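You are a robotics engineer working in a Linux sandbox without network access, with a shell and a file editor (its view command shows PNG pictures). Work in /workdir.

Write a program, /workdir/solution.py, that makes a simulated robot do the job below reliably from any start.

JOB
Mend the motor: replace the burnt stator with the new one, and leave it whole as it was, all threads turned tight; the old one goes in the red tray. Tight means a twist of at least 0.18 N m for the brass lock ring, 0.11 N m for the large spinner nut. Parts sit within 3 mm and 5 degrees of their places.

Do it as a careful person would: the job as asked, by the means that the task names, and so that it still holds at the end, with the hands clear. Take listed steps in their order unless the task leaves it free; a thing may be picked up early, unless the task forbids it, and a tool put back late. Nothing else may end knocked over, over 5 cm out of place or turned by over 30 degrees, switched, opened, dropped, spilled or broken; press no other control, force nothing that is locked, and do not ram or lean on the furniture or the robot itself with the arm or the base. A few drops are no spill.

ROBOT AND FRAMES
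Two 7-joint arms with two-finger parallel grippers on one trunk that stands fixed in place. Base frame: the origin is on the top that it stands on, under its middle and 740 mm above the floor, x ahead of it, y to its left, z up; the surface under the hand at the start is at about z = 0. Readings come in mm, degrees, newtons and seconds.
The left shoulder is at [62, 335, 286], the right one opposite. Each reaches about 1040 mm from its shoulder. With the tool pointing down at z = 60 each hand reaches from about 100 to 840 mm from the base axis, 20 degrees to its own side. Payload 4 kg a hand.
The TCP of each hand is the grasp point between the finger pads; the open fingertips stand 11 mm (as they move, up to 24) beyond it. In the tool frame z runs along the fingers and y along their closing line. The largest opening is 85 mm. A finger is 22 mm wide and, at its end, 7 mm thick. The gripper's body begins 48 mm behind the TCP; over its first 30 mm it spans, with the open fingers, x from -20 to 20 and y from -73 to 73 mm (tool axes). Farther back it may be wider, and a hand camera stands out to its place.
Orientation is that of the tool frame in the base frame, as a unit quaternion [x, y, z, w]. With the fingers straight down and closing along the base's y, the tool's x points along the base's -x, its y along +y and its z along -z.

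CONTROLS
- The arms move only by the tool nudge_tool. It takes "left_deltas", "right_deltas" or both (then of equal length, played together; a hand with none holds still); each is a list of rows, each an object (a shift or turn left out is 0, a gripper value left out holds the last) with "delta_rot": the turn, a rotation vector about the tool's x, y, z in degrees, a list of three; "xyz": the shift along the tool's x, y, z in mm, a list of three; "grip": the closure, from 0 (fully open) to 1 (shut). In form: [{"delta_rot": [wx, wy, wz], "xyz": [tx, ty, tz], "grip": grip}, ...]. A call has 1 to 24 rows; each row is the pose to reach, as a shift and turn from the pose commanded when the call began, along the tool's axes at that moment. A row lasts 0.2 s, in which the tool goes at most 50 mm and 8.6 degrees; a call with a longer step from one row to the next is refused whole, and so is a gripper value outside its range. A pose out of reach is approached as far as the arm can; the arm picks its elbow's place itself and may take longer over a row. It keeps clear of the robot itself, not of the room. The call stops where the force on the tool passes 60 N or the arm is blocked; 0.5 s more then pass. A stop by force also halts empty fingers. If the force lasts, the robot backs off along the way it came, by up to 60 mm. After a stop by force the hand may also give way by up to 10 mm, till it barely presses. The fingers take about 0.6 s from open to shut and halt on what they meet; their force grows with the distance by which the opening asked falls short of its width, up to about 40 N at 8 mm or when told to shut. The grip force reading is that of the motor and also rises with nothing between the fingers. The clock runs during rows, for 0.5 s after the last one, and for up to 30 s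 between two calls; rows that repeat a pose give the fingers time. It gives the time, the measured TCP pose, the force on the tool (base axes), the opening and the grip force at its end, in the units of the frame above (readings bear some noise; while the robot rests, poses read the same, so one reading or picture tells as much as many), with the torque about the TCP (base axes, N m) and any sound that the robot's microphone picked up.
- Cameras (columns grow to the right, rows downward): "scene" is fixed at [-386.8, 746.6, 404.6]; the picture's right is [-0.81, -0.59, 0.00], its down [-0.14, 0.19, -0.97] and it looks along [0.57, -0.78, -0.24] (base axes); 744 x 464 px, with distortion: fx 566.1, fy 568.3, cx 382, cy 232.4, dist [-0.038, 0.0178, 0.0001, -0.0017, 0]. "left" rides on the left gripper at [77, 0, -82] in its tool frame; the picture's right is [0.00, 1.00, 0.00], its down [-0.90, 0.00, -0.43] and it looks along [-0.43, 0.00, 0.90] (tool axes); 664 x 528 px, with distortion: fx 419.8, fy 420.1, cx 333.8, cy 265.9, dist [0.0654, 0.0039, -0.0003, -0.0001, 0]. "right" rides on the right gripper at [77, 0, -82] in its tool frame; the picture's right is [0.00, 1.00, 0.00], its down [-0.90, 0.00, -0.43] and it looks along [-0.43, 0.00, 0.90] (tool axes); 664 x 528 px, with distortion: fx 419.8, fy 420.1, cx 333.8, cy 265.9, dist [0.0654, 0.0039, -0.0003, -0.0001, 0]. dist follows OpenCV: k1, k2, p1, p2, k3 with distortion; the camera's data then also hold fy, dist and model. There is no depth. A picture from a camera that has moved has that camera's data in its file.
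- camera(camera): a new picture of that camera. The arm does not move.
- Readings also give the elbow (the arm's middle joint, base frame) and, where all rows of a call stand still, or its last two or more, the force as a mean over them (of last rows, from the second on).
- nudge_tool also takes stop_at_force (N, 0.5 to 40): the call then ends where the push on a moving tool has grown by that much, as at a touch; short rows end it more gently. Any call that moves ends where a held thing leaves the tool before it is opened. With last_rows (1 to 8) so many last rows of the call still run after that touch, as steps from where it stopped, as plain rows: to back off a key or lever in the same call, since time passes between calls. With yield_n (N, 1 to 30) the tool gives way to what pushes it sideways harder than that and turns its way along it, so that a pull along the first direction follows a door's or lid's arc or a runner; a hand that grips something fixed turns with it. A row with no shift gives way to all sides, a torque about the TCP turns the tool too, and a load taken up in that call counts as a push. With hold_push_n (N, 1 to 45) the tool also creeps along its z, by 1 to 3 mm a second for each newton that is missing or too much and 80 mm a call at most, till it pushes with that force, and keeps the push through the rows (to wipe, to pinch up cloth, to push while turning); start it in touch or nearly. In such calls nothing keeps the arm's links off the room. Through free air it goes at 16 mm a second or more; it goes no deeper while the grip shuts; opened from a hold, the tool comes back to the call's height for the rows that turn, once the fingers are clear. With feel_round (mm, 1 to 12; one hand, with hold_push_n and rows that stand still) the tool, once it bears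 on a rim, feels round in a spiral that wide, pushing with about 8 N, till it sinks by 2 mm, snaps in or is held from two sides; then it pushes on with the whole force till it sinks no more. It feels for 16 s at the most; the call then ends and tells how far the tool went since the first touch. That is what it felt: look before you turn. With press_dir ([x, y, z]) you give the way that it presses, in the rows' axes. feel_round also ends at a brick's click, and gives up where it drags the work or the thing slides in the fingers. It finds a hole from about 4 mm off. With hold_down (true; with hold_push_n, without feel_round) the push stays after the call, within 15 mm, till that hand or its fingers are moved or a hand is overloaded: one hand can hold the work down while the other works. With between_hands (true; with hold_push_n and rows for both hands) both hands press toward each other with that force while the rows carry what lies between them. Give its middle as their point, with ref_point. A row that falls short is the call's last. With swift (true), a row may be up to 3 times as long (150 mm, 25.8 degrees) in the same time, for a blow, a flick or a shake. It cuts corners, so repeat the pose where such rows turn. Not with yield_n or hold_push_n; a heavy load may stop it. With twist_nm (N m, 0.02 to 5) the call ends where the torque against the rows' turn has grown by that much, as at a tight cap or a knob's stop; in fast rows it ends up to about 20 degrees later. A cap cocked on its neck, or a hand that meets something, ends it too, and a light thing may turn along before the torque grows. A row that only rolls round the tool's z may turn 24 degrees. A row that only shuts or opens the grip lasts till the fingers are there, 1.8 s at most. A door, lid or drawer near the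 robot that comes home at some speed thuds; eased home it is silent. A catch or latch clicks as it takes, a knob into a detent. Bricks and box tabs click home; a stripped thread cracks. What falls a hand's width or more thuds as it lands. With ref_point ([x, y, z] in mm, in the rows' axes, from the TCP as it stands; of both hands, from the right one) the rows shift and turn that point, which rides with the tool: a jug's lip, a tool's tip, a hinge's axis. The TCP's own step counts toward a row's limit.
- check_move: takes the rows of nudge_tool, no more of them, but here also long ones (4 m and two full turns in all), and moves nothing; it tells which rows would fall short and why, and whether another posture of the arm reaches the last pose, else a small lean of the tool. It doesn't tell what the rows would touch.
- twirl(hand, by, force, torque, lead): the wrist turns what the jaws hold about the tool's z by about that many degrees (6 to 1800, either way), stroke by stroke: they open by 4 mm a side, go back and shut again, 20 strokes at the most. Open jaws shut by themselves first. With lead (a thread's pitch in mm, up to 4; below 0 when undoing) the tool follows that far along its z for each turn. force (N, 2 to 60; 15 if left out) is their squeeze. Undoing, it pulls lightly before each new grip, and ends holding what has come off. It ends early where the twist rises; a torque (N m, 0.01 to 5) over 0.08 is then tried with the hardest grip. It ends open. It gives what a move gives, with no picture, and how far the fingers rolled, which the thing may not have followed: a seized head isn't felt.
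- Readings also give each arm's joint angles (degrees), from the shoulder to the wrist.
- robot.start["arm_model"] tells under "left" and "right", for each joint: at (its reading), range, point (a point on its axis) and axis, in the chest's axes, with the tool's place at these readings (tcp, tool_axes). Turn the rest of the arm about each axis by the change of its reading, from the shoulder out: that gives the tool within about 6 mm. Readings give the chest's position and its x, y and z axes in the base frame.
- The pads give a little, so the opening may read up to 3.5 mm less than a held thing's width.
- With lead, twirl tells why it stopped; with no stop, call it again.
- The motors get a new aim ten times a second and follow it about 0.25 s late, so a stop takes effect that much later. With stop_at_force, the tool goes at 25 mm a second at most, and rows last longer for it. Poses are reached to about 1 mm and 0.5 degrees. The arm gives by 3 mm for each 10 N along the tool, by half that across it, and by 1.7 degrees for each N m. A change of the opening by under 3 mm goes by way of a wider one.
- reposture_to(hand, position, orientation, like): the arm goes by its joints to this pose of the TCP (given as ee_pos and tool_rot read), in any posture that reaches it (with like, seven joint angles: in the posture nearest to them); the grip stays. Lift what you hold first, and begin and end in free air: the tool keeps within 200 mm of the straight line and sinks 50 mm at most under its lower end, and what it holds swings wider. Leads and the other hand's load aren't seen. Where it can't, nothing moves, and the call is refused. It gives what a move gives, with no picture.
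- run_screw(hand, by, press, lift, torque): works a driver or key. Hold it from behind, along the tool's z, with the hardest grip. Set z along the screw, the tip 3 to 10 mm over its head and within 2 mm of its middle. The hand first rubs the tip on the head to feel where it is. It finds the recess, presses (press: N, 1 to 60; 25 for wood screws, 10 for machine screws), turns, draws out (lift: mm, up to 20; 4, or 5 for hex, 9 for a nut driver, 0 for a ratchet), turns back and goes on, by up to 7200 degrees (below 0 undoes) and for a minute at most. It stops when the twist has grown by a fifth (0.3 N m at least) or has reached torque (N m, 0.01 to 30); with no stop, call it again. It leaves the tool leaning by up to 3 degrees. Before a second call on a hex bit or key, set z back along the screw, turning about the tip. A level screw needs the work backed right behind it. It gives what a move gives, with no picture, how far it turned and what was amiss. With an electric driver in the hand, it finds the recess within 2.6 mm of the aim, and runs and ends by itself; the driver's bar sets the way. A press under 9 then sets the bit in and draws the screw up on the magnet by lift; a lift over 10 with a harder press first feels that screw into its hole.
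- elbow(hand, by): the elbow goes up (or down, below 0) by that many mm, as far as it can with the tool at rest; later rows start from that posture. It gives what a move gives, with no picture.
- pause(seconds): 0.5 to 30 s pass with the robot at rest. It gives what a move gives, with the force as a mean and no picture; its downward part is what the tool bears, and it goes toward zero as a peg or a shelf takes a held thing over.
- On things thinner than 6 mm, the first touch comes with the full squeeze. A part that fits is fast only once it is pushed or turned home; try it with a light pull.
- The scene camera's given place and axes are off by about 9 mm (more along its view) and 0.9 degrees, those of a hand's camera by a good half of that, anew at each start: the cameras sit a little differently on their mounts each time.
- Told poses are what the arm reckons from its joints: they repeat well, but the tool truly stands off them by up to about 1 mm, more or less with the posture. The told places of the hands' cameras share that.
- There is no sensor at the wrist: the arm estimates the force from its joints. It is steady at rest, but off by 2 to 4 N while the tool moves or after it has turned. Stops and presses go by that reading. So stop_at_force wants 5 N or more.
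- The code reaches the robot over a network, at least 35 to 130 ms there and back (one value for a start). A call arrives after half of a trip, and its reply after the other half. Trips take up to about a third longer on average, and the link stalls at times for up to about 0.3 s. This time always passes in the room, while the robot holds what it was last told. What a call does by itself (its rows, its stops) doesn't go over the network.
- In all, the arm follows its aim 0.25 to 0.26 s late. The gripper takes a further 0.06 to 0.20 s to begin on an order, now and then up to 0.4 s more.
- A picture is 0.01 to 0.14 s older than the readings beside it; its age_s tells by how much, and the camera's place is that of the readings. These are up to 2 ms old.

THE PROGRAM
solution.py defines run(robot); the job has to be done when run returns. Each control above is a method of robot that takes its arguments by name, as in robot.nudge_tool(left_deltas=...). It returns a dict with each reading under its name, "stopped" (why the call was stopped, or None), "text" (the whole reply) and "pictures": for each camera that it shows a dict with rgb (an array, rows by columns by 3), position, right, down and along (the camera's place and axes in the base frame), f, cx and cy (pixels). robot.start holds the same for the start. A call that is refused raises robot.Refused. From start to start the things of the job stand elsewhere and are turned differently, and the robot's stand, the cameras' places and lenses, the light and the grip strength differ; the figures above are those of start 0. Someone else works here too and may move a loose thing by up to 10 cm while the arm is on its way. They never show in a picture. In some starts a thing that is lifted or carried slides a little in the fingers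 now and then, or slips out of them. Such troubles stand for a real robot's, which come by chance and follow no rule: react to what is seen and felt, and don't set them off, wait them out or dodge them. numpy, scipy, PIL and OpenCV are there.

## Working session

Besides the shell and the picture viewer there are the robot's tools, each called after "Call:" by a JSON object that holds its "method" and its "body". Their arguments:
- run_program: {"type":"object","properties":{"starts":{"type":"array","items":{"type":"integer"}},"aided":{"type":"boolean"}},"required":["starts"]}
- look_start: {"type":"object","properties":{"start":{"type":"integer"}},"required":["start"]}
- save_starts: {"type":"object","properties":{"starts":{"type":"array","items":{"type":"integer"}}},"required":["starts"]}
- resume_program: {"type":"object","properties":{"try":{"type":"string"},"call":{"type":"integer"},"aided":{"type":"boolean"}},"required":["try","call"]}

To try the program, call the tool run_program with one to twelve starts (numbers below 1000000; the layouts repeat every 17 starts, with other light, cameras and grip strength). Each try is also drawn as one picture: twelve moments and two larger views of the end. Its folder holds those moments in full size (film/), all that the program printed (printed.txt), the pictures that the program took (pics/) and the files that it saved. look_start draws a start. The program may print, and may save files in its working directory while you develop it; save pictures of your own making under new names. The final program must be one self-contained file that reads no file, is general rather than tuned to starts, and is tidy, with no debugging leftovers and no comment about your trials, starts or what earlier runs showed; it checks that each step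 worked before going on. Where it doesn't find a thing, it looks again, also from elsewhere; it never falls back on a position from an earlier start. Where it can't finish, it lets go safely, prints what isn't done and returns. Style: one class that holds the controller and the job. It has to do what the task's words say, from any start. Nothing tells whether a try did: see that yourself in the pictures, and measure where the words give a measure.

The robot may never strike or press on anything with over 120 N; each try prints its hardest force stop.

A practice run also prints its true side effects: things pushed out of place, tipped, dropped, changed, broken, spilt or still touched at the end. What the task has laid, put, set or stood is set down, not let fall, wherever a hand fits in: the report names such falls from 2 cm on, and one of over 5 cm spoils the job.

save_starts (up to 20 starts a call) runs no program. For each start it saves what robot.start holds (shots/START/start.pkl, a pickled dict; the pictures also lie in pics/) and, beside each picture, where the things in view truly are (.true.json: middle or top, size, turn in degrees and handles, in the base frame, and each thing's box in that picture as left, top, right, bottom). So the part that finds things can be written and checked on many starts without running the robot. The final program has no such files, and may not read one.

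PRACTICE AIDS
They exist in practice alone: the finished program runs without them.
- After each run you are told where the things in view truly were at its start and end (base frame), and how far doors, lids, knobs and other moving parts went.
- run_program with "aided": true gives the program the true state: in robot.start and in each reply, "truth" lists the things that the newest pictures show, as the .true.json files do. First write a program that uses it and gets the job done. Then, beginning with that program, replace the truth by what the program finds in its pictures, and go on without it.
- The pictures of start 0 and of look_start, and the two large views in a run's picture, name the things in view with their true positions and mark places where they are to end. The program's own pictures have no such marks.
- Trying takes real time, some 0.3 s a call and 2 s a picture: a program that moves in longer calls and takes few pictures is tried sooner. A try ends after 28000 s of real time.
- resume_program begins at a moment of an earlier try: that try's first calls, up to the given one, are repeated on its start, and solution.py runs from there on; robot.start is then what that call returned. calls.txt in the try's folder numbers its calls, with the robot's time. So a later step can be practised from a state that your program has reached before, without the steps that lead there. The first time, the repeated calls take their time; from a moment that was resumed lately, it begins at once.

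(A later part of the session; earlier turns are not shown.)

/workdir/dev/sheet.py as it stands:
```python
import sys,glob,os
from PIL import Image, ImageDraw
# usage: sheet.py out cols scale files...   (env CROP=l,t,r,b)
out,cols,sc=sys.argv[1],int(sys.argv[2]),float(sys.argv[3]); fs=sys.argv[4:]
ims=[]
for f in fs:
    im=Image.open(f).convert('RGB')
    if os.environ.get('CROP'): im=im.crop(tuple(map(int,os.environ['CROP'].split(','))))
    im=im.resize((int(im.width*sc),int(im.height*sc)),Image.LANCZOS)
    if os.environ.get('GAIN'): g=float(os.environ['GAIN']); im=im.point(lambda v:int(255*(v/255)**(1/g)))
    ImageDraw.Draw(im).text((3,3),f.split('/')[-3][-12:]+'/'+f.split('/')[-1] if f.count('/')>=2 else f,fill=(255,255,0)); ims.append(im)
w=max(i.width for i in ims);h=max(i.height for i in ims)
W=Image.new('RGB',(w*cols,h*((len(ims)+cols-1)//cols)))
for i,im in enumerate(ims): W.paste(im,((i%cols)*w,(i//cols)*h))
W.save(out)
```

Call:
{"method": "run_program", "body": {"starts": [1,2,6,7,9,10,11,12,13,14,15,16], "aided": true}}

```text
start 1: the program ran to its end; ended at 43 s after 20 calls; force stops 0; side effects: none; picture: runs/011_start1/film.png
truly, at the start (base frame, mm): new stator middle [-1.0, -220.0, 9.0], turned 156.0 degrees; long propeller middle [160.0, -100.0, 86.0], turned -75.0 degrees; blue washer middle [160.0, -100.0, 93.0], turned -90.0 degrees; rotor bell middle [160.0, -100.0, 71.0], turned -90.0 degrees; large spinner nut middle [160.0, -100.0, 108.0], turned -90.0 degrees; scrap top [388.0, 253.0, 4.0], turned 149.0 degrees; leaflet middle [327.0, -166.0, 133.0], turned -90.0 degrees; red tray middle [388.0, 253.0, 14.0], turned 149.0 degrees
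truly, at the end (base frame, mm): new stator middle [-1.0, -220.0, 9.0], turned 156.0 degrees; white spacer collar middle [160.0, -100.0, 60.0], turned -90.0 degrees; long propeller middle [160.0, -100.0, 86.0], turned -75.0 degrees; blue washer middle [160.0, -100.0, 93.0], turned -90.0 degrees; brass lock ring middle [160.0, -100.0, 67.0], turned -90.0 degrees; rotor bell middle [160.0, -100.0, 71.0], turned -90.0 degrees; large spinner nut middle [160.0, -100.0, 108.0], turned -90.0 degrees; burnt stator middle [160.0, -100.0, 48.0], turned -90.0 degrees; leaflet middle [327.0, -166.0, 133.0], turned -90.0 degrees; red tray middle [388.0, 253.0, 14.0], turned 149.0 degrees
 t 1.3 p [460.1, -8.0, 370.2] az 180.0 F [-0.7, 0.7, 0.7] T [-0.05, -0.27, -0.04] gap 85.1 gf 0.1 q [34, 31, -12, 54, 6, 96, 136] [] 
 t 2.1 p [341.8, -307.2, 373.1] az 179.9 F [-0.8, -0.7, -0.4] T [0.12, -0.07, 0.08] gap 85.1 gf 0.0 q [94, -22, 63, 100, 20, 90, 147] [] 
repost t 12.7 p [119.9, -680.0, 400.5] az 150.2 F [0.6, -0.2, -0.2] T [0.17, 0.17, 0.06] gap 85.1 gf 0.0 q [-128, 47, -116, 82, 46, 114, 176] [] 
repost t 24.5 p [330.5, 200.1, 399.8] az 59.9 F [-4.6, -3.8, 1.0] T [0.51, -1.06, 0.16] gap 85.1 gf 0.0 q [24, -2, -2, 92, 0, 90, -85] [] 
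tray t 26.1 p [359.8, 330.7, 380.6] az 70.0 F [-3.6, -4.0, 1.6] T [0.44, -0.63, 0.07] gap 85.1 gf 0.0 q [18, -4, 3, 99, 15, 84, -87] [] 
mid t 29.0 p [280.5, 100.4, 380.5] az 80.3 F [-2.7, -3.8, -0.9] T [0.59, -0.64, -0.05] gap 85.1 gf 0.1 q [40, 9, -20, 86, 13, 97, -139] [] 
motor t 31.3 p [140.1, -99.4, 380.0] az 80.1 F [-2.3, -3.0, -0.2] T [0.42, -0.48, 0.01] gap 85.1 gf 0.1 q [74, 30, -18, 57, 12, 109, -168] [] 
   T rotor bell [160.0, -100.0, 71.0] [49.0, 49.0, 67.0] yaw -90.0 tilt 0 [37.0, 104.0]
cal t 34.7 p [160.0, -99.8, 229.1] az 80.0 F [-3.1, -5.5, -0.4] T [0.74, -0.78, 0.13] gap 72.3 gf 0.0 q [64, 23, -18, 93, 8, 65, -164] [] 
cal t 36.0 p [159.7, -100.0, 159.7] az 80.0 F [-4.8, -3.0, 0.3] T [0.36, -1.0, 0.23] gap 72.3 gf 0.1 q [66, 28, -16, 100, 9, 53, -165] [] 
cal t 38.7 p [159.8, -100.6, 189.3] az 10.0 F [-5.4, -5.4, 1.1] T [0.77, -1.12, 0.17] gap 72.3 gf 0.0 q [54, 29, -33, 97, 18, 60, -103] [] 
cal t 42.2 p [160.2, -100.0, 160.4] az -60.0 F [-5.0, -5.3, 0.7] T [0.73, -0.91, 0.04] gap 72.3 gf 0.1 q [44, 37, -51, 99, 33, 60, -47] []

start 2: the program ran to its end; ended at 47 s after 20 calls; force stops 0; side effects: none; picture: runs/011_start2/film.png
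truly, at the start (base frame, mm): new stator middle [233.0, -245.0, 9.0], turned 145.0 degrees; long propeller middle [160.0, -100.0, 86.0], turned -75.0 degrees; blue washer middle [160.0, -100.0, 93.0], turned -90.0 degrees; rotor bell middle [160.0, -100.0, 71.0], turned -90.0 degrees; large spinner nut middle [160.0, -100.0, 108.0], turned -90.0 degrees; scrap top [417.0, 235.0, 4.0], turned 175.0 degrees; leaflet middle [431.0, -95.0, 133.0], turned -95.0 degrees; red tray middle [417.0, 235.0, 14.0], turned 175.0 degrees; orange wire reel middle [530.0, -660.0, 25.0], turned -90.0 degrees
truly, at the end (base frame, mm): new stator middle [233.0, -245.0, 9.0], turned 145.0 degrees; white spacer collar middle [160.0, -100.0, 60.0], turned -90.0 degrees; long propeller middle [160.0, -100.0, 86.0], turned -75.0 degrees; blue washer middle [160.0, -100.0, 93.0], turned -90.0 degrees; brass lock ring middle [160.0, -100.0, 67.0], turned -90.0 degrees; rotor bell middle [160.0, -100.0, 71.0], turned -90.0 degrees; large spinner nut middle [160.0, -100.0, 108.0], turned -90.0 degrees; burnt stator middle [160.0, -100.0, 48.0], turned -90.0 degrees; scrap top [417.0, 235.0, 4.0], turned 175.0 degrees; leaflet middle [431.0, -95.0, 133.0], turned -95.0 degrees; red tray middle [417.0, 235.0, 14.0], turned 175.0 degrees
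 t 0.8 p [452.8, 78.4, 371.0] az 180.0 F [-0.1, 0.8, -0.7] T [-0.08, -0.16, -0.08] gap 85.3 gf 0.0 q [21, 22, -19, 68, 7, 91, 142] [] 
 t 1.7 p [495.5, -414.1, 370.3] az -180.0 F [0.0, -0.6, 0.3] T [0.18, -0.06, -0.03] gap 85.3 gf 0.1 q [29, 25, 65, 75, -23, 93, -147] [] 
repost t 18.6 p [119.6, -679.9, 400.2] az 149.7 F [2.0, 2.4, 1.0] T [-0.42, 0.34, -0.09] gap 85.3 gf 0.0 q [-128, 47, -116, 82, 46, 115, 175] [] 
repost t 30.7 p [330.5, 200.0, 399.6] az 59.7 F [4.5, -2.7, 5.8] T [0.46, 0.49, -0.24] gap 85.3 gf 0.1 q [23, -2, -2, 91, 0, 90, -85] [] 
tray t 32.2 p [359.9, 330.7, 379.9] az 69.8 F [5.1, -2.0, 6.9] T [0.04, 0.64, -0.04] gap 85.3 gf 0.2 q [17, -4, 2, 99, 15, 84, -86] [] 
mid t 35.2 p [280.5, 100.4, 380.7] az 79.8 F [4.0, -2.7, 6.0] T [-0.04, 0.62, -0.14] gap 85.3 gf 0.0 q [39, 9, -21, 86, 13, 97, -139] [] 
motor t 37.2 p [140.1, -99.4, 379.4] az 79.8 F [4.5, -1.4, 6.1] T [0.01, 0.7, 0.01] gap 85.3 gf 0.2 q [73, 30, -18, 57, 12, 109, -168] [] 
   T rotor bell [160.0, -100.0, 71.0] [49.0, 49.0, 67.0] yaw -90.0 tilt 0 [37.0, 104.0]
cal t 40.6 p [160.1, -99.9, 229.6] az 80.1 F [3.8, -1.4, 6.4] T [0.3, 0.49, -0.21] gap 72.4 gf 0.0 q [64, 23, -18, 93, 8, 65, -164] [] 
cal t 41.8 p [159.4, -100.2, 159.4] az 80.0 F [4.1, -1.4, 6.6] T [0.03, 0.65, -0.27] gap 72.4 gf 0.1 q [66, 28, -16, 100, 10, 53, -166] [] 
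cal t 44.4 p [159.7, -100.3, 189.6] az 10.0 F [5.8, -1.8, 6.0] T [0.06, 0.69, -0.31] gap 72.4 gf 0.1 q [54, 29, -33, 97, 18, 60, -103] [] 
cal t 47.1 p [160.0, -100.9, 159.0] az -59.9 F [4.3, -1.7, 7.1] T [0.24, 0.54, -0.24] gap 72.4 gf 0.1 q [45, 37, -51, 99, 33, 60, -47] []

start 6: the program ran to its end; ended at 47 s after 20 calls; force stops 0; side effects: none; picture: runs/011_start6/film.png
truly, at the start (base frame, mm): new stator middle [85.0, -239.0, 9.0], turned -104.0 degrees; long propeller middle [110.0, -50.0, 86.0], turned -75.0 degrees; blue washer middle [110.0, -50.0, 93.0], turned -90.0 degrees; rotor bell middle [110.0, -50.0, 71.0], turned -90.0 degrees; large spinner nut middle [110.0, -50.0, 108.0], turned -90.0 degrees; scrap top [331.0, 305.0, 4.0], turned 139.0 degrees; leaflet middle [403.0, -47.0, 133.0], turned -73.0 degrees; orange wire reel middle [480.0, -610.0, 25.0], turned -90.0 degrees; red tray middle [331.0, 305.0, 14.0], turned 139.0 degrees
truly, at the end (base frame, mm): new stator middle [85.0, -239.0, 9.0], turned -104.0 degrees; white spacer collar middle [110.0, -50.0, 60.0], turned -90.0 degrees; long propeller middle [110.0, -50.0, 86.0], turned -75.0 degrees; blue washer middle [110.0, -50.0, 93.0], turned -90.0 degrees; brass lock ring middle [110.0, -50.0, 67.0], turned -90.0 degrees; rotor bell middle [110.0, -50.0, 71.0], turned -90.0 degrees; large spinner nut middle [110.0, -50.0, 108.0], turned -90.0 degrees; burnt stator middle [110.0, -50.0, 48.0], turned -90.0 degrees; scrap top [331.0, 305.0, 4.0], turned 139.0 degrees; leaflet middle [403.0, -47.0, 133.0], turned -73.0 degrees; red tray middle [331.0, 305.0, 14.0], turned 139.0 degrees
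 t 1.3 p [362.6, 100.6, 373.8] az 180.0 F [0.0, 0.7, 0.5] T [-0.09, 0.0, -0.02] gap 85.3 gf 0.2 q [21, 10, -20, 84, 3, 87, 139] [] 
 t 2.2 p [509.3, -371.9, 370.0] az 180.0 F [-0.2, -1.0, -0.7] T [0.11, 0.15, -0.17] gap 85.3 gf 0.1 q [33, 27, 65, 74, -24, 94, -152] [] 
repost t 19.4 p [120.0, -680.2, 399.9] az 150.1 F [1.5, -0.2, -1.5] T [0.07, 0.38, 0.08] gap 85.3 gf 0.1 q [-128, 48, -116, 82, 47, 115, 175] [] 
repost t 31.4 p [329.9, 200.1, 399.5] az 59.9 F [2.3, 3.1, 1.6] T [0.11, -0.17, -0.24] gap 85.3 gf 0.1 q [21, -2, -4, 91, 0, 90, -85] [] 
tray t 32.7 p [359.8, 330.4, 379.8] az 70.1 F [0.7, 0.1, 2.0] T [0.44, -0.2, -0.36] gap 85.3 gf 0.0 q [15, -4, 0, 99, 15, 84, -86] [] 
mid t 35.5 p [280.5, 100.9, 380.5] az 79.9 F [1.5, 2.9, 0.8] T [0.27, -0.28, -0.26] gap 85.3 gf 0.0 q [37, 9, -22, 86, 13, 97, -139] [] 
motor t 37.5 p [140.2, -99.8, 380.1] az 79.9 F [0.9, 2.8, 1.2] T [0.01, -0.24, -0.44] gap 85.3 gf 0.1 q [73, 30, -18, 57, 12, 109, -168] [] 
   T rotor bell [110.0, -50.0, 71.0] [49.0, 49.0, 67.0] yaw -90.0 tilt 0 [37.0, 104.0]
cal t 40.8 p [109.7, -50.5, 230.1] az 79.8 F [0.5, 0.4, 1.3] T [0.47, -0.37, -0.32] gap 72.5 gf 0.1 q [67, 16, -20, 103, 6, 61, -169] [] 
cal t 42.0 p [110.5, -50.0, 159.9] az 79.9 F [2.0, 1.6, 2.1] T [0.36, -0.16, -0.38] gap 72.5 gf 0.1 q [71, 22, -15, 111, 7, 48, -170] [] 
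cal t 44.7 p [109.8, -50.3, 190.5] az 9.9 F [1.9, 1.6, 1.9] T [0.47, -0.33, -0.4] gap 72.5 gf 0.1 q [59, 21, -31, 108, 13, 55, -106] [] 
cal t 47.3 p [110.5, -50.1, 160.2] az -59.8 F [1.9, 2.4, 1.8] T [0.25, -0.3, -0.46] gap 72.5 gf 0.1 q [48, 29, -48, 110, 27, 53, -49] []

start 7: the program ran to its end; ended at 40 s after 20 calls; force stops 0; side effects: none; picture: runs/011_start7/film.png
truly, at the start (base frame, mm): new stator middle [21.0, -212.0, 9.0], turned 48.0 degrees; long propeller middle [160.0, 0.0, 86.0], turned -75.0 degrees; blue washer middle [160.0, 0.0, 93.0], turned -90.0 degrees; rotor bell middle [160.0, 0.0, 71.0], turned -90.0 degrees; large spinner nut middle [160.0, 0.0, 108.0], turned -90.0 degrees; scrap top [438.0, 409.0, 4.0], turned -162.0 degrees; leaflet middle [370.0, 14.0, 133.0], turned -96.0 degrees; red tray middle [438.0, 409.0, 14.0], turned -162.0 degrees
truly, at the end (base frame, mm): new stator middle [21.0, -212.0, 9.0], turned 48.0 degrees; white spacer collar middle [160.0, 0.0, 60.0], turned -90.0 degrees; long propeller middle [160.0, 0.0, 86.0], turned -75.0 degrees; blue washer middle [160.0, 0.0, 93.0], turned -90.0 degrees; brass lock ring middle [160.0, 0.0, 67.0], turned -90.0 degrees; rotor bell middle [160.0, 0.0, 71.0], turned -90.0 degrees; large spinner nut middle [160.0, 0.0, 108.0], turned -90.0 degrees; burnt stator middle [160.0, 0.0, 48.0], turned -90.0 degrees; leaflet middle [370.0, 14.0, 133.0], turned -96.0 degrees
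 t 1.3 p [386.8, 249.8, 369.9] az 180.0 F [0.4, 0.4, 0.6] T [0.07, 0.05, -0.1] gap 85.2 gf 0.1 q [-13, 4, -29, 91, 2, 85, 164] [] 
 t 2.1 p [368.3, -78.2, 370.0] az 180.0 F [-2.0, -1.0, -0.1] T [0.2, -0.45, -0.18] gap 85.2 gf 0.1 q [28, 12, -14, 82, 3, 87, 138] [] 
repost t 9.8 p [119.8, -680.3, 400.1] az 150.1 F [0.4, -1.5, -1.4] T [0.36, -0.08, -0.16] gap 85.2 gf 0.0 q [-128, 47, -116, 82, 46, 114, 176] [] 
repost t 23.0 p [329.9, 200.4, 400.3] az 59.7 F [0.9, 1.1, -1.0] T [0.16, 0.06, 0.24] gap 85.2 gf 0.1 q [17, -2, -8, 91, 0, 91, -85] [] 
tray t 24.5 p [359.7, 330.6, 379.9] az 70.0 F [0.9, -0.3, 0.0] T [0.13, -0.07, 0.12] gap 85.2 gf 0.0 q [11, -4, -3, 99, 14, 84, -86] [] 
mid t 27.3 p [280.7, 100.2, 380.0] az 79.9 F [0.7, 0.4, -1.6] T [0.12, 0.03, 0.07] gap 85.2 gf 0.1 q [34, 9, -26, 86, 14, 97, -140] [] 
motor t 29.4 p [140.0, -100.1, 379.5] az 80.0 F [-0.2, 0.4, -2.0] T [0.15, -0.08, 0.05] gap 85.2 gf 0.1 q [74, 30, -18, 57, 12, 109, -168] [] 
   T rotor bell [160.0, 0.0, 71.0] [49.0, 49.0, 67.0] yaw -90.0 tilt 0 [37.0, 104.0]
cal t 32.1 p [160.3, 0.9, 230.0] az 80.0 F [0.7, 0.7, -0.3] T [0.16, 0.03, 0.2] gap 72.4 gf 0.0 q [58, 11, -18, 110, 4, 60, -157] [] 
cal t 34.1 p [160.0, -0.3, 160.2] az 80.0 F [-0.2, 1.0, -0.1] T [0.1, -0.09, 0.17] gap 72.4 gf 0.0 q [60, 18, -16, 117, 7, 46, -160] [] 
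cal t 36.8 p [160.4, -0.4, 190.9] az 9.9 F [0.2, 1.4, -0.4] T [-0.06, -0.2, 0.16] gap 72.4 gf 0.2 q [47, 16, -32, 114, 11, 52, -94] [] 
cal t 39.4 p [160.0, 0.2, 159.6] az -60.1 F [1.0, 0.7, 0.4] T [0.21, 0.04, 0.23] gap 72.4 gf 0.0 q [36, 24, -48, 117, 24, 49, -38] []

start 9: the program ran to its end; ended at 37 s after 20 calls; force stops 0; side effects: none; picture: runs/011_start9/film.png
truly, at the start (base frame, mm): new stator middle [-6.0, -244.0, 9.0], turned -9.0 degrees; long propeller middle [110.0, 50.0, 86.0], turned -75.0 degrees; blue washer middle [110.0, 50.0, 93.0], turned -90.0 degrees; rotor bell middle [110.0, 50.0, 71.0], turned -90.0 degrees; large spinner nut middle [110.0, 50.0, 108.0], turned -90.0 degrees; scrap top [382.0, 353.0, 4.0], turned 131.0 degrees; leaflet middle [355.0, 14.0, 133.0], turned -96.0 degrees; red tray middle [382.0, 353.0, 14.0], turned 131.0 degrees; purple stock bin middle [450.0, 630.0, 35.0], turned -86.0 degrees
truly, at the end (base frame, mm): new stator middle [-6.0, -244.0, 9.0], turned -9.0 degrees; white spacer collar middle [110.0, 50.0, 60.0], turned -90.0 degrees; long propeller middle [110.0, 50.0, 86.0], turned -75.0 degrees; blue washer middle [110.0, 50.0, 93.0], turned -90.0 degrees; brass lock ring middle [110.0, 50.0, 67.0], turned -90.0 degrees; rotor bell middle [110.0, 50.0, 71.0], turned -90.0 degrees; large spinner nut middle [110.0, 50.0, 108.0], turned -90.0 degrees; burnt stator middle [110.0, 50.0, 48.0], turned -90.0 degrees; leaflet middle [355.0, 14.0, 133.0], turned -96.0 degrees; red tray middle [382.0, 353.0, 14.0], turned 131.0 degrees
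 t 1.0 p [397.3, 371.0, 370.2] az 180.0 F [0.4, 0.1, -2.7] T [0.1, 0.18, -0.19] gap 85.1 gf 0.1 q [114, -43, 65, 93, 40, 105, 136] [] 
 t 1.8 p [373.4, -48.1, 370.1] az 179.9 F [0.1, -0.3, -0.6] T [-0.01, 0.1, -0.11] gap 85.1 gf 0.1 q [42, 15, 0, 78, 0, 88, 138] [] 
repost t 10.0 p [120.3, -679.9, 399.6] az 149.9 F [-0.3, 0.8, -0.9] T [-0.25, 0.08, -0.2] gap 85.1 gf 0.0 q [-128, 47, -116, 82, 46, 114, 176] [] 
repost t 21.8 p [329.9, 200.3, 399.4] az 59.7 F [-0.2, 1.9, -2.3] T [-0.58, -0.07, 0.28] gap 85.1 gf 0.0 q [29, -2, 4, 92, 0, 91, -86] [] 
tray t 23.2 p [360.0, 331.1, 379.8] az 70.0 F [-0.1, 1.5, -2.8] T [-0.56, -0.25, 0.24] gap 85.1 gf 0.0 q [23, -4, 8, 99, 16, 84, -87] [] 
mid t 25.4 p [279.5, 99.9, 380.2] az 79.9 F [1.0, 4.5, -2.0] T [-0.91, -0.01, 0.35] gap 85.1 gf 0.1 q [44, 9, -15, 86, 12, 97, -138] [] 
motor t 27.5 p [139.5, -100.1, 379.7] az 79.9 F [0.7, 3.5, -3.0] T [-0.82, -0.04, 0.22] gap 85.1 gf 0.1 q [74, 30, -17, 57, 12, 109, -168] [] 
   T rotor bell [110.0, 50.0, 71.0] [49.0, 49.0, 67.0] yaw -90.0 tilt 0 [37.0, 104.0]
cal t 30.5 p [109.9, 50.5, 230.1] az 79.8 F [-0.4, 2.7, -2.4] T [-0.72, -0.22, 0.19] gap 72.5 gf 0.0 q [62, 3, -19, 119, 1, 58, -161] [] 
cal t 31.8 p [109.6, 50.3, 160.5] az 79.8 F [0.5, 2.1, -2.4] T [-0.75, 0.0, 0.3] gap 72.5 gf 0.1 q [63, 11, -19, 127, 5, 43, -165] [] 
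cal t 34.5 p [110.2, 50.0, 190.2] az 10.1 F [0.0, 3.5, -3.5] T [-0.98, -0.25, 0.27] gap 72.5 gf 0.0 q [53, 8, -29, 124, 5, 50, -96] [] 
cal t 37.1 p [110.0, 49.7, 160.3] az -60.3 F [-1.1, 2.8, -2.3] T [-0.95, -0.39, 0.3] gap 72.5 gf 0.1 q [45, 14, -40, 126, 13, 44, -34] []

start 10: the program ran to its end; ended at 46 s after 20 calls; force stops 0; side effects: none; picture: runs/011_start10/film.png
truly, at the start (base frame, mm): long propeller middle [160.0, -100.0, 86.0], turned -75.0 degrees; blue washer middle [160.0, -100.0, 93.0], turned -90.0 degrees; rotor bell middle [160.0, -100.0, 71.0], turned -90.0 degrees; large spinner nut middle [160.0, -100.0, 108.0], turned -90.0 degrees; scrap top [441.0, 161.0, 4.0], turned 178.0 degrees; red tray middle [441.0, 161.0, 14.0], turned 178.0 degrees; leaflet middle [365.0, -228.0, 133.0], turned -95.0 degrees; orange wire reel middle [530.0, -660.0, 25.0], turned -90.0 degrees
truly, at the end (base frame, mm): white spacer collar middle [160.0, -100.0, 60.0], turned -90.0 degrees; long propeller middle [160.0, -100.0, 86.0], turned -75.0 degrees; blue washer middle [160.0, -100.0, 93.0], turned -90.0 degrees; brass lock ring middle [160.0, -100.0, 67.0], turned -90.0 degrees; rotor bell middle [160.0, -100.0, 71.0], turned -90.0 degrees; large spinner nut middle [160.0, -100.0, 108.0], turned -90.0 degrees; burnt stator middle [160.0, -100.0, 48.0], turned -90.0 degrees; leaflet middle [365.0, -228.0, 133.0], turned -95.0 degrees; red tray middle [441.0, 161.0, 14.0], turned 178.0 degrees
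 t 1.1 p [542.3, 26.0, 369.6] az 180.0 F [-0.7, 0.0, 0.1] T [-0.12, -0.06, -0.02] gap 85.2 gf 0.1 q [26, 40, -18, 39, 12, 102, 142] [] 
 t 1.9 p [484.1, -435.3, 370.1] az -179.9 F [0.6, 0.1, 1.1] T [-0.1, 0.09, -0.11] gap 85.2 gf 0.0 q [27, 25, 67, 76, -23, 93, -144] [] 
repost t 18.7 p [120.0, -680.1, 399.6] az 150.1 F [0.8, -0.5, -1.2] T [-0.08, 0.11, -0.1] gap 85.2 gf 0.1 q [-128, 48, -116, 82, 46, 115, 175] [] 
repost t 30.9 p [330.0, 200.5, 400.6] az 59.8 F [3.2, -0.7, 1.0] T [-0.08, 0.53, 0.06] gap 85.2 gf 0.1 q [22, -2, -3, 91, 0, 91, -85] [] 
tray t 32.3 p [360.2, 330.4, 379.7] az 70.1 F [3.1, -0.7, 2.4] T [-0.17, 0.62, 0.24] gap 85.2 gf 0.0 q [16, -4, 1, 99, 15, 84, -86] [] 
mid t 34.4 p [279.7, 99.7, 380.1] az 79.9 F [2.6, 0.0, 1.6] T [-0.28, 0.45, 0.22] gap 85.2 gf 0.1 q [38, 9, -22, 86, 13, 97, -140] [] 
motor t 36.6 p [139.6, -99.8, 380.2] az 79.9 F [2.3, -0.4, 1.2] T [-0.19, 0.43, 0.11] gap 85.2 gf 0.0 q [74, 30, -18, 57, 12, 109, -168] [] 
   T rotor bell [160.0, -100.0, 71.0] [49.0, 49.0, 67.0] yaw -90.0 tilt 0 [37.0, 104.0]
cal t 39.2 p [159.8, -99.6, 229.7] az 80.3 F [1.8, -0.4, 1.6] T [0.01, 0.3, 0.1] gap 72.4 gf 0.0 q [64, 23, -18, 93, 8, 65, -164] [] 
cal t 40.5 p [159.7, -99.9, 160.6] az 80.3 F [1.7, -0.7, 1.0] T [-0.2, 0.18, 0.07] gap 72.4 gf 0.0 q [66, 28, -16, 100, 9, 53, -166] [] 
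cal t 43.1 p [160.3, -100.0, 189.8] az 10.0 F [3.1, -1.1, 1.9] T [-0.08, 0.5, 0.2] gap 72.4 gf 0.0 q [54, 29, -33, 97, 18, 60, -103] [] 
cal t 45.8 p [159.7, -99.7, 159.8] az -60.0 F [1.6, -0.8, 1.6] T [0.01, 0.21, 0.14] gap 72.4 gf 0.1 q [44, 37, -51, 99, 33, 60, -47] []

start 11: the program ran to its end; ended at 30 s after 20 calls; force stops 0; side effects: none; picture: runs/011_start11/film.png
truly, at the start (base frame, mm): new stator middle [37.0, -120.0, 9.0], turned 7.0 degrees; long propeller middle [110.0, 50.0, 86.0], turned -75.0 degrees; blue washer middle [110.0, 50.0, 93.0], turned -90.0 degrees; rotor bell middle [110.0, 50.0, 71.0], turned -90.0 degrees; large spinner nut middle [110.0, 50.0, 108.0], turned -90.0 degrees; scrap top [471.0, 409.0, 4.0], turned 153.0 degrees; purple stock bin middle [450.0, 630.0, 35.0], turned -86.0 degrees; leaflet middle [349.0, 66.0, 133.0], turned -73.0 degrees; red tray middle [471.0, 409.0, 14.0], turned 153.0 degrees
truly, at the end (base frame, mm): new stator middle [37.0, -120.0, 9.0], turned 7.0 degrees; white spacer collar middle [110.0, 50.0, 60.0], turned -90.0 degrees; long propeller middle [110.0, 50.0, 86.0], turned -75.0 degrees; blue washer middle [110.0, 50.0, 93.0], turned -90.0 degrees; brass lock ring middle [110.0, 50.0, 67.0], turned -90.0 degrees; rotor bell middle [110.0, 50.0, 71.0], turned -90.0 degrees; large spinner nut middle [110.0, 50.0, 108.0], turned -90.0 degrees; burnt stator middle [110.0, 50.0, 48.0], turned -90.0 degrees; scrap top [471.0, 409.0, 4.0], turned 153.0 degrees; leaflet middle [349.0, 66.0, 133.0], turned -73.0 degrees
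 t 1.0 p [433.4, 624.3, 370.5] az 180.0 F [-0.3, 0.5, -1.4] T [-0.16, 0.1, 0.05] gap 85.3 gf 0.0 q [-26, 23, 21, 67, -8, 91, -135] [] 
 t 1.8 p [373.5, 45.7, 382.3] az 180.0 F [-0.6, 0.1, -0.5] T [0.01, -0.2, 0.02] gap 85.3 gf 0.0 q [52, 25, 4, 61, -2, 94, 131] [] 
repost t 10.5 p [120.0, -680.0, 400.1] az 150.2 F [-0.6, -0.2, 0.7] T [0.09, -0.08, 0.04] gap 85.3 gf 0.0 q [-128, 47, -116, 82, 47, 115, 175] [] 
repost t 13.8 p [329.8, 199.6, 400.1] az 59.8 F [0.1, -1.5, 1.1] T [-0.13, -0.18, -0.14] gap 85.3 gf 0.0 q [11, -2, -14, 91, 0, 90, -85] [] 
tray t 15.4 p [360.0, 330.3, 379.7] az 70.0 F [-0.9, -1.0, 0.6] T [-0.35, -0.53, -0.01] gap 85.3 gf 0.1 q [6, -4, -9, 99, 14, 84, -86] [] 
mid t 17.6 p [279.3, 99.1, 379.8] az 80.1 F [-0.7, -0.9, -1.0] T [-0.32, -0.31, -0.12] gap 85.3 gf 0.1 q [31, 10, -31, 86, 14, 98, -142] [] 
motor t 19.9 p [139.8, -100.4, 379.6] az 80.3 F [0.4, -0.3, -0.3] T [-0.27, -0.14, 0.01] gap 85.3 gf 0.0 q [73, 30, -18, 57, 12, 109, -168] [] 
   T rotor bell [110.0, 50.0, 71.0] [49.0, 49.0, 67.0] yaw -90.0 tilt 0 [37.0, 104.0]
cal t 23.0 p [109.8, 50.4, 229.7] az 79.9 F [-0.8, 0.9, 0.2] T [-0.55, -0.36, 0.05] gap 72.5 gf 0.1 q [61, 3, -20, 119, 1, 58, -161] [] 
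cal t 24.2 p [109.7, 50.4, 160.1] az 79.9 F [-0.2, 0.1, 0.5] T [-0.42, -0.28, -0.04] gap 72.5 gf 0.1 q [62, 11, -20, 127, 5, 43, -166] [] 
cal t 27.0 p [110.1, 50.0, 190.4] az 10.1 F [-1.2, -0.7, 0.0] T [-0.47, -0.52, -0.3] gap 72.5 gf 0.0 q [52, 8, -31, 124, 6, 50, -96] [] 
cal t 29.7 p [110.5, 50.2, 160.3] az -60.0 F [-0.5, -1.4, -1.0] T [-0.33, -0.41, -0.07] gap 72.5 gf 0.0 q [44, 14, -42, 126, 13, 44, -34] []

start 12: the program ran to its end; ended at 39 s after 20 calls; force stops 0; side effects: none; picture: runs/011_start12/film.png
truly, at the start (base frame, mm): new stator middle [34.0, -103.0, 9.0], turned 74.0 degrees; long propeller middle [160.0, 0.0, 86.0], turned -75.0 degrees; blue washer middle [160.0, 0.0, 93.0], turned -90.0 degrees; rotor bell middle [160.0, 0.0, 71.0], turned -90.0 degrees; large spinner nut middle [160.0, 0.0, 108.0], turned -90.0 degrees; scrap top [425.0, 373.0, 4.0], turned -171.0 degrees; leaflet middle [449.0, 23.0, 133.0], turned -83.0 degrees; red tray middle [425.0, 373.0, 14.0], turned -171.0 degrees; purple stock bin middle [500.0, 580.0, 35.0], turned -86.0 degrees
truly, at the end (base frame, mm): new stator middle [34.0, -103.0, 9.0], turned 74.0 degrees; white spacer collar middle [160.0, 0.0, 60.0], turned -90.0 degrees; long propeller middle [160.0, 0.0, 86.0], turned -75.0 degrees; blue washer middle [160.0, 0.0, 93.0], turned -90.0 degrees; brass lock ring middle [160.0, 0.0, 67.0], turned -90.0 degrees; rotor bell middle [160.0, 0.0, 71.0], turned -90.0 degrees; large spinner nut middle [160.0, 0.0, 108.0], turned -90.0 degrees; burnt stator middle [160.0, 0.0, 48.0], turned -90.0 degrees; leaflet middle [449.0, 23.0, 133.0], turned -83.0 degrees
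 t 0.8 p [424.7, 340.1, 370.9] az -179.9 F [-1.3, 0.2, 1.5] T [-0.04, -0.04, -0.05] gap 85.3 gf 0.1 q [-57, 33, -95, 86, 33, 96, 145] [] 
 t 1.8 p [372.2, -50.7, 370.5] az 180.0 F [-0.9, -0.9, -0.8] T [0.05, -0.12, 0.06] gap 85.3 gf 0.0 q [33, 15, -12, 78, 3, 87, 135] [] 
repost t 9.7 p [120.2, -679.6, 399.6] az 150.2 F [0.6, -0.1, -0.8] T [0.07, 0.34, 0.1] gap 85.3 gf 0.0 q [-128, 47, -116, 82, 46, 114, 176] [] 
repost t 22.0 p [329.7, 200.0, 399.9] az 60.0 F [5.3, -3.6, 1.6] T [0.59, 0.85, 0.17] gap 85.3 gf 0.1 q [20, -2, -5, 91, 0, 91, -85] [] 
tray t 23.5 p [359.7, 330.6, 380.1] az 70.1 F [5.5, -4.4, 2.1] T [0.51, 0.8, 0.34] gap 85.3 gf 0.0 q [14, -4, -1, 99, 15, 84, -86] [] 
mid t 26.3 p [280.3, 100.5, 379.8] az 80.1 F [5.2, -3.9, 2.3] T [0.46, 0.82, 0.33] gap 85.3 gf 0.1 q [36, 9, -24, 86, 13, 97, -140] [] 
motor t 28.4 p [140.5, -99.4, 379.5] az 80.1 F [5.6, -3.1, 1.6] T [0.44, 0.84, 0.47] gap 85.3 gf 0.1 q [74, 30, -18, 57, 12, 109, -168] [] 
   T rotor bell [160.0, 0.0, 71.0] [49.0, 49.0, 67.0] yaw -90.0 tilt 0 [37.0, 104.0]
cal t 31.9 p [160.0, -0.9, 229.8] az 79.9 F [4.8, -5.0, 3.3] T [0.84, 0.73, 0.3] gap 72.5 gf 0.0 q [58, 11, -17, 110, 4, 60, -158] [] 
cal t 33.2 p [159.5, -0.5, 160.1] az 80.0 F [4.0, -3.4, 1.7] T [0.51, 0.56, 0.21] gap 72.5 gf 0.0 q [60, 18, -16, 117, 7, 46, -160] [] 
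cal t 35.9 p [160.0, -0.8, 190.0] az 10.3 F [6.5, -5.5, -0.1] T [0.85, 1.01, 0.04] gap 72.5 gf 0.0 q [47, 16, -32, 114, 11, 52, -95] [] 
cal t 38.6 p [160.1, -0.3, 159.6] az -59.9 F [6.3, -4.5, 2.2] T [0.77, 0.96, 0.26] gap 72.5 gf 0.1 q [37, 24, -48, 116, 24, 50, -38] []

start 13: the program ran to its end; ended at 37 s after 20 calls; force stops 0; side effects: none; picture: runs/011_start13/film.png
truly, at the start (base frame, mm): new stator middle [28.0, -232.0, 9.0], turned -111.0 degrees; long propeller middle [60.0, -100.0, 86.0], turned -75.0 degrees; rotor bell middle [60.0, -100.0, 71.0], turned -90.0 degrees; large spinner nut middle [60.0, -100.0, 108.0], turned -90.0 degrees; scrap top [294.0, 279.0, 4.0], turned 143.0 degrees; leaflet middle [264.0, -121.0, 133.0], turned -94.0 degrees
truly, at the end (base frame, mm): new stator middle [28.0, -232.0, 9.0], turned -111.0 degrees; white spacer collar middle [60.0, -100.0, 60.0], turned -90.0 degrees; long propeller middle [60.0, -100.0, 86.0], turned -75.0 degrees; blue washer middle [60.0, -100.0, 93.0], turned -90.0 degrees; brass lock ring middle [60.0, -100.0, 67.0], turned -90.0 degrees; rotor bell middle [60.0, -100.0, 71.0], turned -90.0 degrees; large spinner nut middle [60.0, -100.0, 108.0], turned -90.0 degrees; burnt stator middle [60.0, -100.0, 48.0], turned -90.0 degrees; scrap top [294.0, 279.0, 4.0], turned 143.0 degrees; leaflet middle [264.0, -121.0, 133.0], turned -94.0 degrees
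 t 0.8 p [454.6, -63.4, 389.3] az 179.9 F [-0.3, 0.3, -0.3] T [-0.08, 0.0, -0.05] gap 85.1 gf 0.1 q [50, 37, 14, 40, -9, 104, 140] [] 
 t 2.2 p [486.0, -226.6, 370.7] az 180.0 F [0.8, 0.8, -0.9] T [-0.21, 0.04, -0.25] gap 85.1 gf 0.0 q [-24, 29, -66, 73, 26, 94, 143] [] 
repost t 7.5 p [119.6, -679.6, 399.7] az 150.3 F [-0.1, -0.7, 0.4] T [0.22, -0.1, -0.13] gap 85.1 gf 0.0 q [-128, 47, -116, 82, 46, 115, 176] [] 
repost t 19.6 p [329.8, 200.2, 399.9] az 59.9 F [8.0, -1.5, -2.8] T [0.46, 0.86, -0.35] gap 85.1 gf 0.0 q [30, -2, 4, 92, 0, 90, -85] [] 
tray t 21.1 p [360.1, 330.1, 380.3] az 69.8 F [7.4, -1.0, -3.4] T [0.53, 0.57, 0.08] gap 85.1 gf 0.0 q [24, -4, 8, 99, 16, 84, -87] [] 
mid t 23.4 p [279.1, 99.9, 380.4] az 80.0 F [6.5, -1.2, -3.0] T [0.51, 0.53, 0.03] gap 85.1 gf 0.1 q [44, 8, -15, 86, 12, 97, -138] [] 
motor t 26.2 p [140.4, -99.5, 380.8] az 80.0 F [9.7, -1.3, -3.3] T [0.54, 0.95, 0.06] gap 85.1 gf 0.1 q [74, 29, -18, 57, 12, 109, -168] [] 
   T rotor bell [60.0, -100.0, 71.0] [49.0, 49.0, 67.0] yaw -90.0 tilt 0 [37.0, 104.0]
cal t 29.7 p [59.5, -99.8, 229.3] az 80.0 F [8.1, -1.9, -3.8] T [0.52, 0.7, -0.26] gap 72.4 gf 0.1 q [80, 22, -14, 95, 6, 64, -175] [] 
cal t 31.0 p [60.0, -100.1, 159.3] az 80.0 F [7.9, -2.0, -3.3] T [0.51, 0.89, -0.18] gap 72.4 gf 0.1 q [84, 26, -9, 102, 5, 52, -174] [] 
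cal t 33.7 p [59.8, -100.9, 189.4] az 10.1 F [9.7, -1.5, -3.0] T [0.22, 1.08, -0.19] gap 72.4 gf 0.0 q [74, 26, -22, 99, 11, 58, -110] [] 
cal t 36.4 p [59.5, -100.3, 159.7] az -60.0 F [7.6, -1.9, -2.6] T [0.61, 0.8, -0.27] gap 72.4 gf 0.1 q [63, 32, -40, 101, 24, 56, -52] []

start 14: the program ran to its end; ended at 48 s after 20 calls; force stops 0; side effects: none; picture: runs/011_start14/film.png
truly, at the start (base frame, mm): new stator middle [7.0, -202.0, 9.0], turned -58.0 degrees; long propeller middle [160.0, -200.0, 86.0], turned -75.0 degrees; rotor bell middle [160.0, -200.0, 71.0], turned -90.0 degrees; large spinner nut middle [160.0, -200.0, 108.0], turned -90.0 degrees; scrap top [409.0, 228.0, 4.0], turned 148.0 degrees; leaflet middle [435.0, -173.0, 133.0], turned -87.0 degrees; orange wire reel middle [530.0, -760.0, 25.0], turned -90.0 degrees
truly, at the end (base frame, mm): new stator middle [7.0, -202.0, 9.0], turned -58.0 degrees; white spacer collar middle [160.0, -200.0, 60.0], turned -90.0 degrees; long propeller middle [160.0, -200.0, 86.0], turned -75.0 degrees; blue washer middle [160.0, -200.0, 93.0], turned -90.0 degrees; brass lock ring middle [160.0, -200.0, 67.0], turned -90.0 degrees; rotor bell middle [160.0, -200.0, 71.0], turned -90.0 degrees; large spinner nut middle [160.0, -200.0, 108.0], turned -90.0 degrees; burnt stator middle [160.0, -200.0, 48.0], turned -90.0 degrees; scrap top [409.0, 228.0, 4.0], turned 148.0 degrees; leaflet middle [435.0, -173.0, 133.0], turned -87.0 degrees
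 t 0.8 p [458.7, -34.2, 388.8] az 180.0 F [-0.1, -0.3, -0.1] T [0.07, 0.06, 0.0] gap 85.2 gf 0.1 q [43, 33, 3, 45, -2, 101, 139] [] 
 t 1.6 p [415.2, -473.8, 370.3] az 180.0 F [0.8, 1.2, 0.1] T [-0.13, -0.1, -0.08] gap 85.2 gf 0.1 q [23, 13, 58, 86, -11, 88, -145] [] 
repost t 18.5 p [120.1, -680.1, 400.0] az 149.8 F [0.0, 3.6, 2.2] T [-0.51, -0.07, -0.04] gap 85.2 gf 0.0 q [-128, 48, -116, 82, 47, 115, 175] [] 
repost t 30.5 p [330.2, 200.2, 400.1] az 59.9 F [-5.2, -2.1, -0.1] T [0.8, -0.65, 0.02] gap 85.2 gf 0.1 q [26, -2, 0, 92, 0, 90, -85] [] 
tray t 32.1 p [360.0, 330.7, 379.6] az 70.2 F [-5.9, -2.2, -0.1] T [0.74, -0.71, -0.15] gap 85.2 gf 0.0 q [20, -4, 4, 99, 16, 84, -87] [] 
mid t 35.1 p [280.7, 100.3, 379.7] az 79.7 F [-6.6, -2.3, -0.1] T [0.78, -0.6, -0.15] gap 85.2 gf 0.1 q [37, 9, -23, 86, 13, 97, -139] [] 
motor t 37.3 p [140.1, -99.8, 379.9] az 79.9 F [-5.4, -1.7, 0.9] T [0.58, -0.31, -0.07] gap 85.2 gf 0.0 q [74, 30, -18, 57, 12, 109, -168] [] 
   T rotor bell [160.0, -200.0, 71.0] [49.0, 49.0, 67.0] yaw -90.0 tilt 0 [37.0, 104.0]
cal t 40.8 p [160.6, -200.4, 230.1] az 80.0 F [-4.6, -1.5, -0.1] T [0.7, -0.41, 0.03] gap 72.4 gf 0.0 q [69, 36, -18, 72, 11, 74, -167] [] 
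cal t 42.2 p [159.7, -200.2, 160.7] az 80.0 F [-5.4, -1.9, 0.1] T [0.78, -0.51, -0.01] gap 72.4 gf 0.1 q [72, 39, -13, 79, 9, 63, -166] [] 
cal t 44.9 p [160.1, -200.2, 190.0] az 9.9 F [-5.9, -2.4, -0.3] T [0.86, -0.65, -0.11] gap 72.4 gf 0.0 q [62, 40, -31, 76, 21, 69, -104] [] 
cal t 47.7 p [160.4, -200.5, 160.1] az -60.1 F [-6.4, -1.7, 0.6] T [0.81, -0.8, 0.01] gap 72.4 gf 0.0 q [55, 47, -47, 78, 35, 70, -45] []

start 15: the program ran to its end; ended at 48 s after 20 calls; force stops 0; side effects: none; picture: runs/011_start15/film.png
truly, at the start (base frame, mm): long propeller middle [160.0, -100.0, 86.0], turned -75.0 degrees; blue washer middle [160.0, -100.0, 93.0], turned -90.0 degrees; rotor bell middle [160.0, -100.0, 71.0], turned -90.0 degrees; large spinner nut middle [160.0, -100.0, 108.0], turned -90.0 degrees; scrap top [362.0, 287.0, 4.0], turned 138.0 degrees; leaflet middle [410.0, -64.0, 133.0], turned -83.0 degrees; orange wire reel middle [530.0, -660.0, 25.0], turned -90.0 degrees
truly, at the end (base frame, mm): new stator middle [41.0, -183.0, 9.0], turned 43.0 degrees; white spacer collar middle [160.0, -100.0, 60.0], turned -90.0 degrees; long propeller middle [160.0, -100.0, 86.0], turned -75.0 degrees; blue washer middle [160.0, -100.0, 93.0], turned -90.0 degrees; brass lock ring middle [160.0, -100.0, 67.0], turned -90.0 degrees; rotor bell middle [160.0, -100.0, 71.0], turned -90.0 degrees; large spinner nut middle [160.0, -100.0, 108.0], turned -90.0 degrees; burnt stator middle [160.0, -100.0, 48.0], turned -90.0 degrees; scrap top [362.0, 287.0, 4.0], turned 138.0 degrees; leaflet middle [410.0, -64.0, 133.0], turned -83.0 degrees
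 t 0.8 p [459.8, 19.6, 370.0] az -180.0 F [-0.4, -1.2, -0.1] T [0.21, -0.11, -0.02] gap 85.3 gf 0.1 q [39, 27, 2, 60, -1, 93, 143] [] 
 t 1.6 p [462.0, -403.0, 377.5] az 180.0 F [-0.1, 0.2, -1.0] T [-0.02, 0.02, -0.03] gap 85.3 gf 0.1 q [34, 19, 64, 80, -17, 91, -152] [] 
repost t 18.8 p [120.5, -680.2, 399.4] az 149.7 F [0.7, -0.3, 0.5] T [0.31, -0.13, -0.04] gap 85.3 gf 0.0 q [-128, 48, -116, 82, 47, 115, 175] [] 
repost t 31.1 p [329.9, 200.2, 400.2] az 60.2 F [-1.0, 0.2, 4.5] T [0.37, 0.23, -0.21] gap 85.3 gf 0.0 q [26, -2, 0, 92, 0, 90, -86] [] 
tray t 32.6 p [359.8, 329.8, 380.0] az 69.9 F [-0.7, 0.2, 3.2] T [0.12, 0.29, -0.12] gap 85.3 gf 0.0 q [20, -4, 4, 99, 15, 84, -87] [] 
mid t 35.5 p [280.0, 100.4, 379.8] az 80.0 F [-0.9, -0.2, 4.2] T [-0.09, 0.28, -0.21] gap 85.3 gf 0.2 q [37, 9, -23, 86, 13, 97, -140] [] 
motor t 37.7 p [139.7, -99.8, 379.5] az 79.9 F [-0.9, 0.9, 3.9] T [-0.03, 0.29, -0.3] gap 85.3 gf 0.0 q [74, 30, -18, 57, 12, 109, -168] [] 
   T rotor bell [160.0, -100.0, 71.0] [49.0, 49.0, 67.0] yaw -90.0 tilt 0 [37.0, 104.0]
cal t 41.2 p [160.2, -100.4, 230.2] az 80.0 F [-1.1, 0.1, 3.9] T [0.34, 0.36, -0.19] gap 72.4 gf 0.0 q [64, 23, -18, 93, 8, 65, -164] [] 
cal t 42.5 p [159.9, -99.7, 159.9] az 80.0 F [-1.4, -0.7, 4.1] T [0.13, 0.13, -0.11] gap 72.4 gf 0.0 q [66, 28, -16, 100, 9, 53, -165] [] 
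cal t 45.3 p [160.3, -100.6, 190.2] az 9.9 F [-1.6, 0.8, 3.4] T [0.04, 0.32, -0.43] gap 72.4 gf 0.2 q [54, 29, -33, 97, 18, 59, -103] [] 
cal t 48.0 p [160.2, -99.8, 160.3] az -60.1 F [-1.3, -0.7, 5.0] T [0.2, 0.3, -0.17] gap 72.4 gf 0.1 q [44, 37, -51, 99, 33, 60, -46] []

start 16: the program ran to its end; ended at 32 s after 20 calls; force stops 0; side effects: none; picture: runs/011_start16/film.png
truly, at the start (base frame, mm): new stator middle [84.0, -185.0, 9.0], turned -66.0 degrees; long propeller middle [110.0, 50.0, 86.0], turned -75.0 degrees; blue washer middle [110.0, 50.0, 93.0], turned -90.0 degrees; rotor bell middle [110.0, 50.0, 71.0], turned -90.0 degrees; large spinner nut middle [110.0, 50.0, 108.0], turned -90.0 degrees; scrap top [330.0, 383.0, 4.0], turned -175.0 degrees; leaflet middle [291.0, 64.0, 133.0], turned -85.0 degrees; red tray middle [330.0, 383.0, 14.0], turned -175.0 degrees; purple stock bin middle [450.0, 630.0, 35.0], turned -86.0 degrees
truly, at the end (base frame, mm): new stator middle [84.0, -185.0, 9.0], turned -66.0 degrees; white spacer collar middle [110.0, 50.0, 60.0], turned -90.0 degrees; long propeller middle [110.0, 50.0, 86.0], turned -75.0 degrees; blue washer middle [110.0, 50.0, 93.0], turned -90.0 degrees; brass lock ring middle [110.0, 50.0, 67.0], turned -90.0 degrees; rotor bell middle [110.0, 50.0, 71.0], turned -90.0 degrees; large spinner nut middle [110.0, 50.0, 108.0], turned -90.0 degrees; burnt stator middle [110.0, 50.0, 48.0], turned -90.0 degrees; leaflet middle [291.0, 64.0, 133.0], turned -85.0 degrees; red tray middle [330.0, 383.0, 14.0], turned -175.0 degrees
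 t 1.3 p [410.4, 465.9, 369.8] az 180.0 F [0.0, 0.1, 0.0] T [-0.05, 0.01, 0.0] gap 85.3 gf 0.1 q [5, 9, 32, 86, -5, 86, -153] [] 
 t 2.0 p [376.1, 9.6, 370.5] az 180.0 F [0.6, 0.5, -2.7] T [-0.13, -0.08, -0.1] gap 85.3 gf 0.1 q [49, 21, 3, 69, -1, 90, 134] [] 
repost t 10.6 p [120.3, -679.8, 400.0] az 150.2 F [2.2, 2.3, -2.3] T [-0.26, 0.26, -0.03] gap 85.3 gf 0.1 q [-128, 47, -116, 82, 46, 114, 176] [] 
repost t 14.7 p [330.0, 200.0, 399.9] az 60.0 F [2.7, 0.2, -2.7] T [0.72, 0.8, 0.37] gap 85.3 gf 0.0 q [28, -2, 3, 91, 0, 91, -85] [] 
tray t 16.2 p [359.9, 330.6, 380.3] az 70.1 F [1.5, -0.6, -1.1] T [0.84, 0.45, 0.54] gap 85.3 gf 0.0 q [22, -4, 7, 99, 15, 84, -87] [] 
mid t 18.4 p [279.6, 99.9, 379.5] az 80.0 F [0.7, -1.0, -2.3] T [1.03, 0.56, 0.36] gap 85.3 gf 0.0 q [43, 9, -16, 86, 12, 97, -138] [] 
motor t 21.2 p [140.8, -99.6, 380.7] az 79.9 F [2.7, 0.2, -1.8] T [0.7, 0.46, 0.57] gap 85.3 gf 0.0 q [74, 29, -16, 57, 11, 109, -167] [] 
   T rotor bell [110.0, 50.0, 71.0] [49.0, 49.0, 67.0] yaw -90.0 tilt 0 [37.0, 104.0]
cal t 25.1 p [109.9, 49.7, 229.6] az 80.0 F [2.2, 0.7, -1.2] T [0.7, 0.79, 0.25] gap 72.4 gf 0.1 q [63, 3, -18, 119, 1, 58, -161] [] 
cal t 26.3 p [109.3, 49.8, 160.0] az 79.9 F [2.2, -0.8, -2.9] T [0.93, 0.56, 0.4] gap 72.4 gf 0.0 q [64, 11, -18, 127, 5, 43, -165] [] 
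cal t 29.0 p [110.2, 50.2, 189.6] az 9.9 F [2.9, -0.1, -2.9] T [1.08, 0.73, 0.38] gap 72.4 gf 0.0 q [54, 8, -28, 124, 5, 49, -95] [] 
cal t 31.6 p [110.3, 49.4, 159.9] az -60.0 F [2.0, -0.1, -0.8] T [0.79, 0.61, 0.44] gap 72.4 gf 0.0 q [46, 14, -39, 126, 12, 44, -34] []
```

```bash
cd /workdir; ls runs/011_start1/pics/*_left.png | tr '\n' ' '; python3 dev/sheet.py pics/z.png 6 0.4 $(for s in 1 2 6 7 9 10 11 12 13 14 15 16; do ls runs/011_start$s/pics/*_left.png | sed -n 2,4p; done)
```

```text
runs/011_start1/pics/000_left.png runs/011_start1/pics/008_left.png runs/011_start1/pics/010_left.png runs/011_start1/pics/013_left.png runs/011_start1/pics/016_left.png runs/011_start1/pics/018_left.png runs/011_start1/pics/021_left.png runs/011_start1/pics/023_left.png 
```

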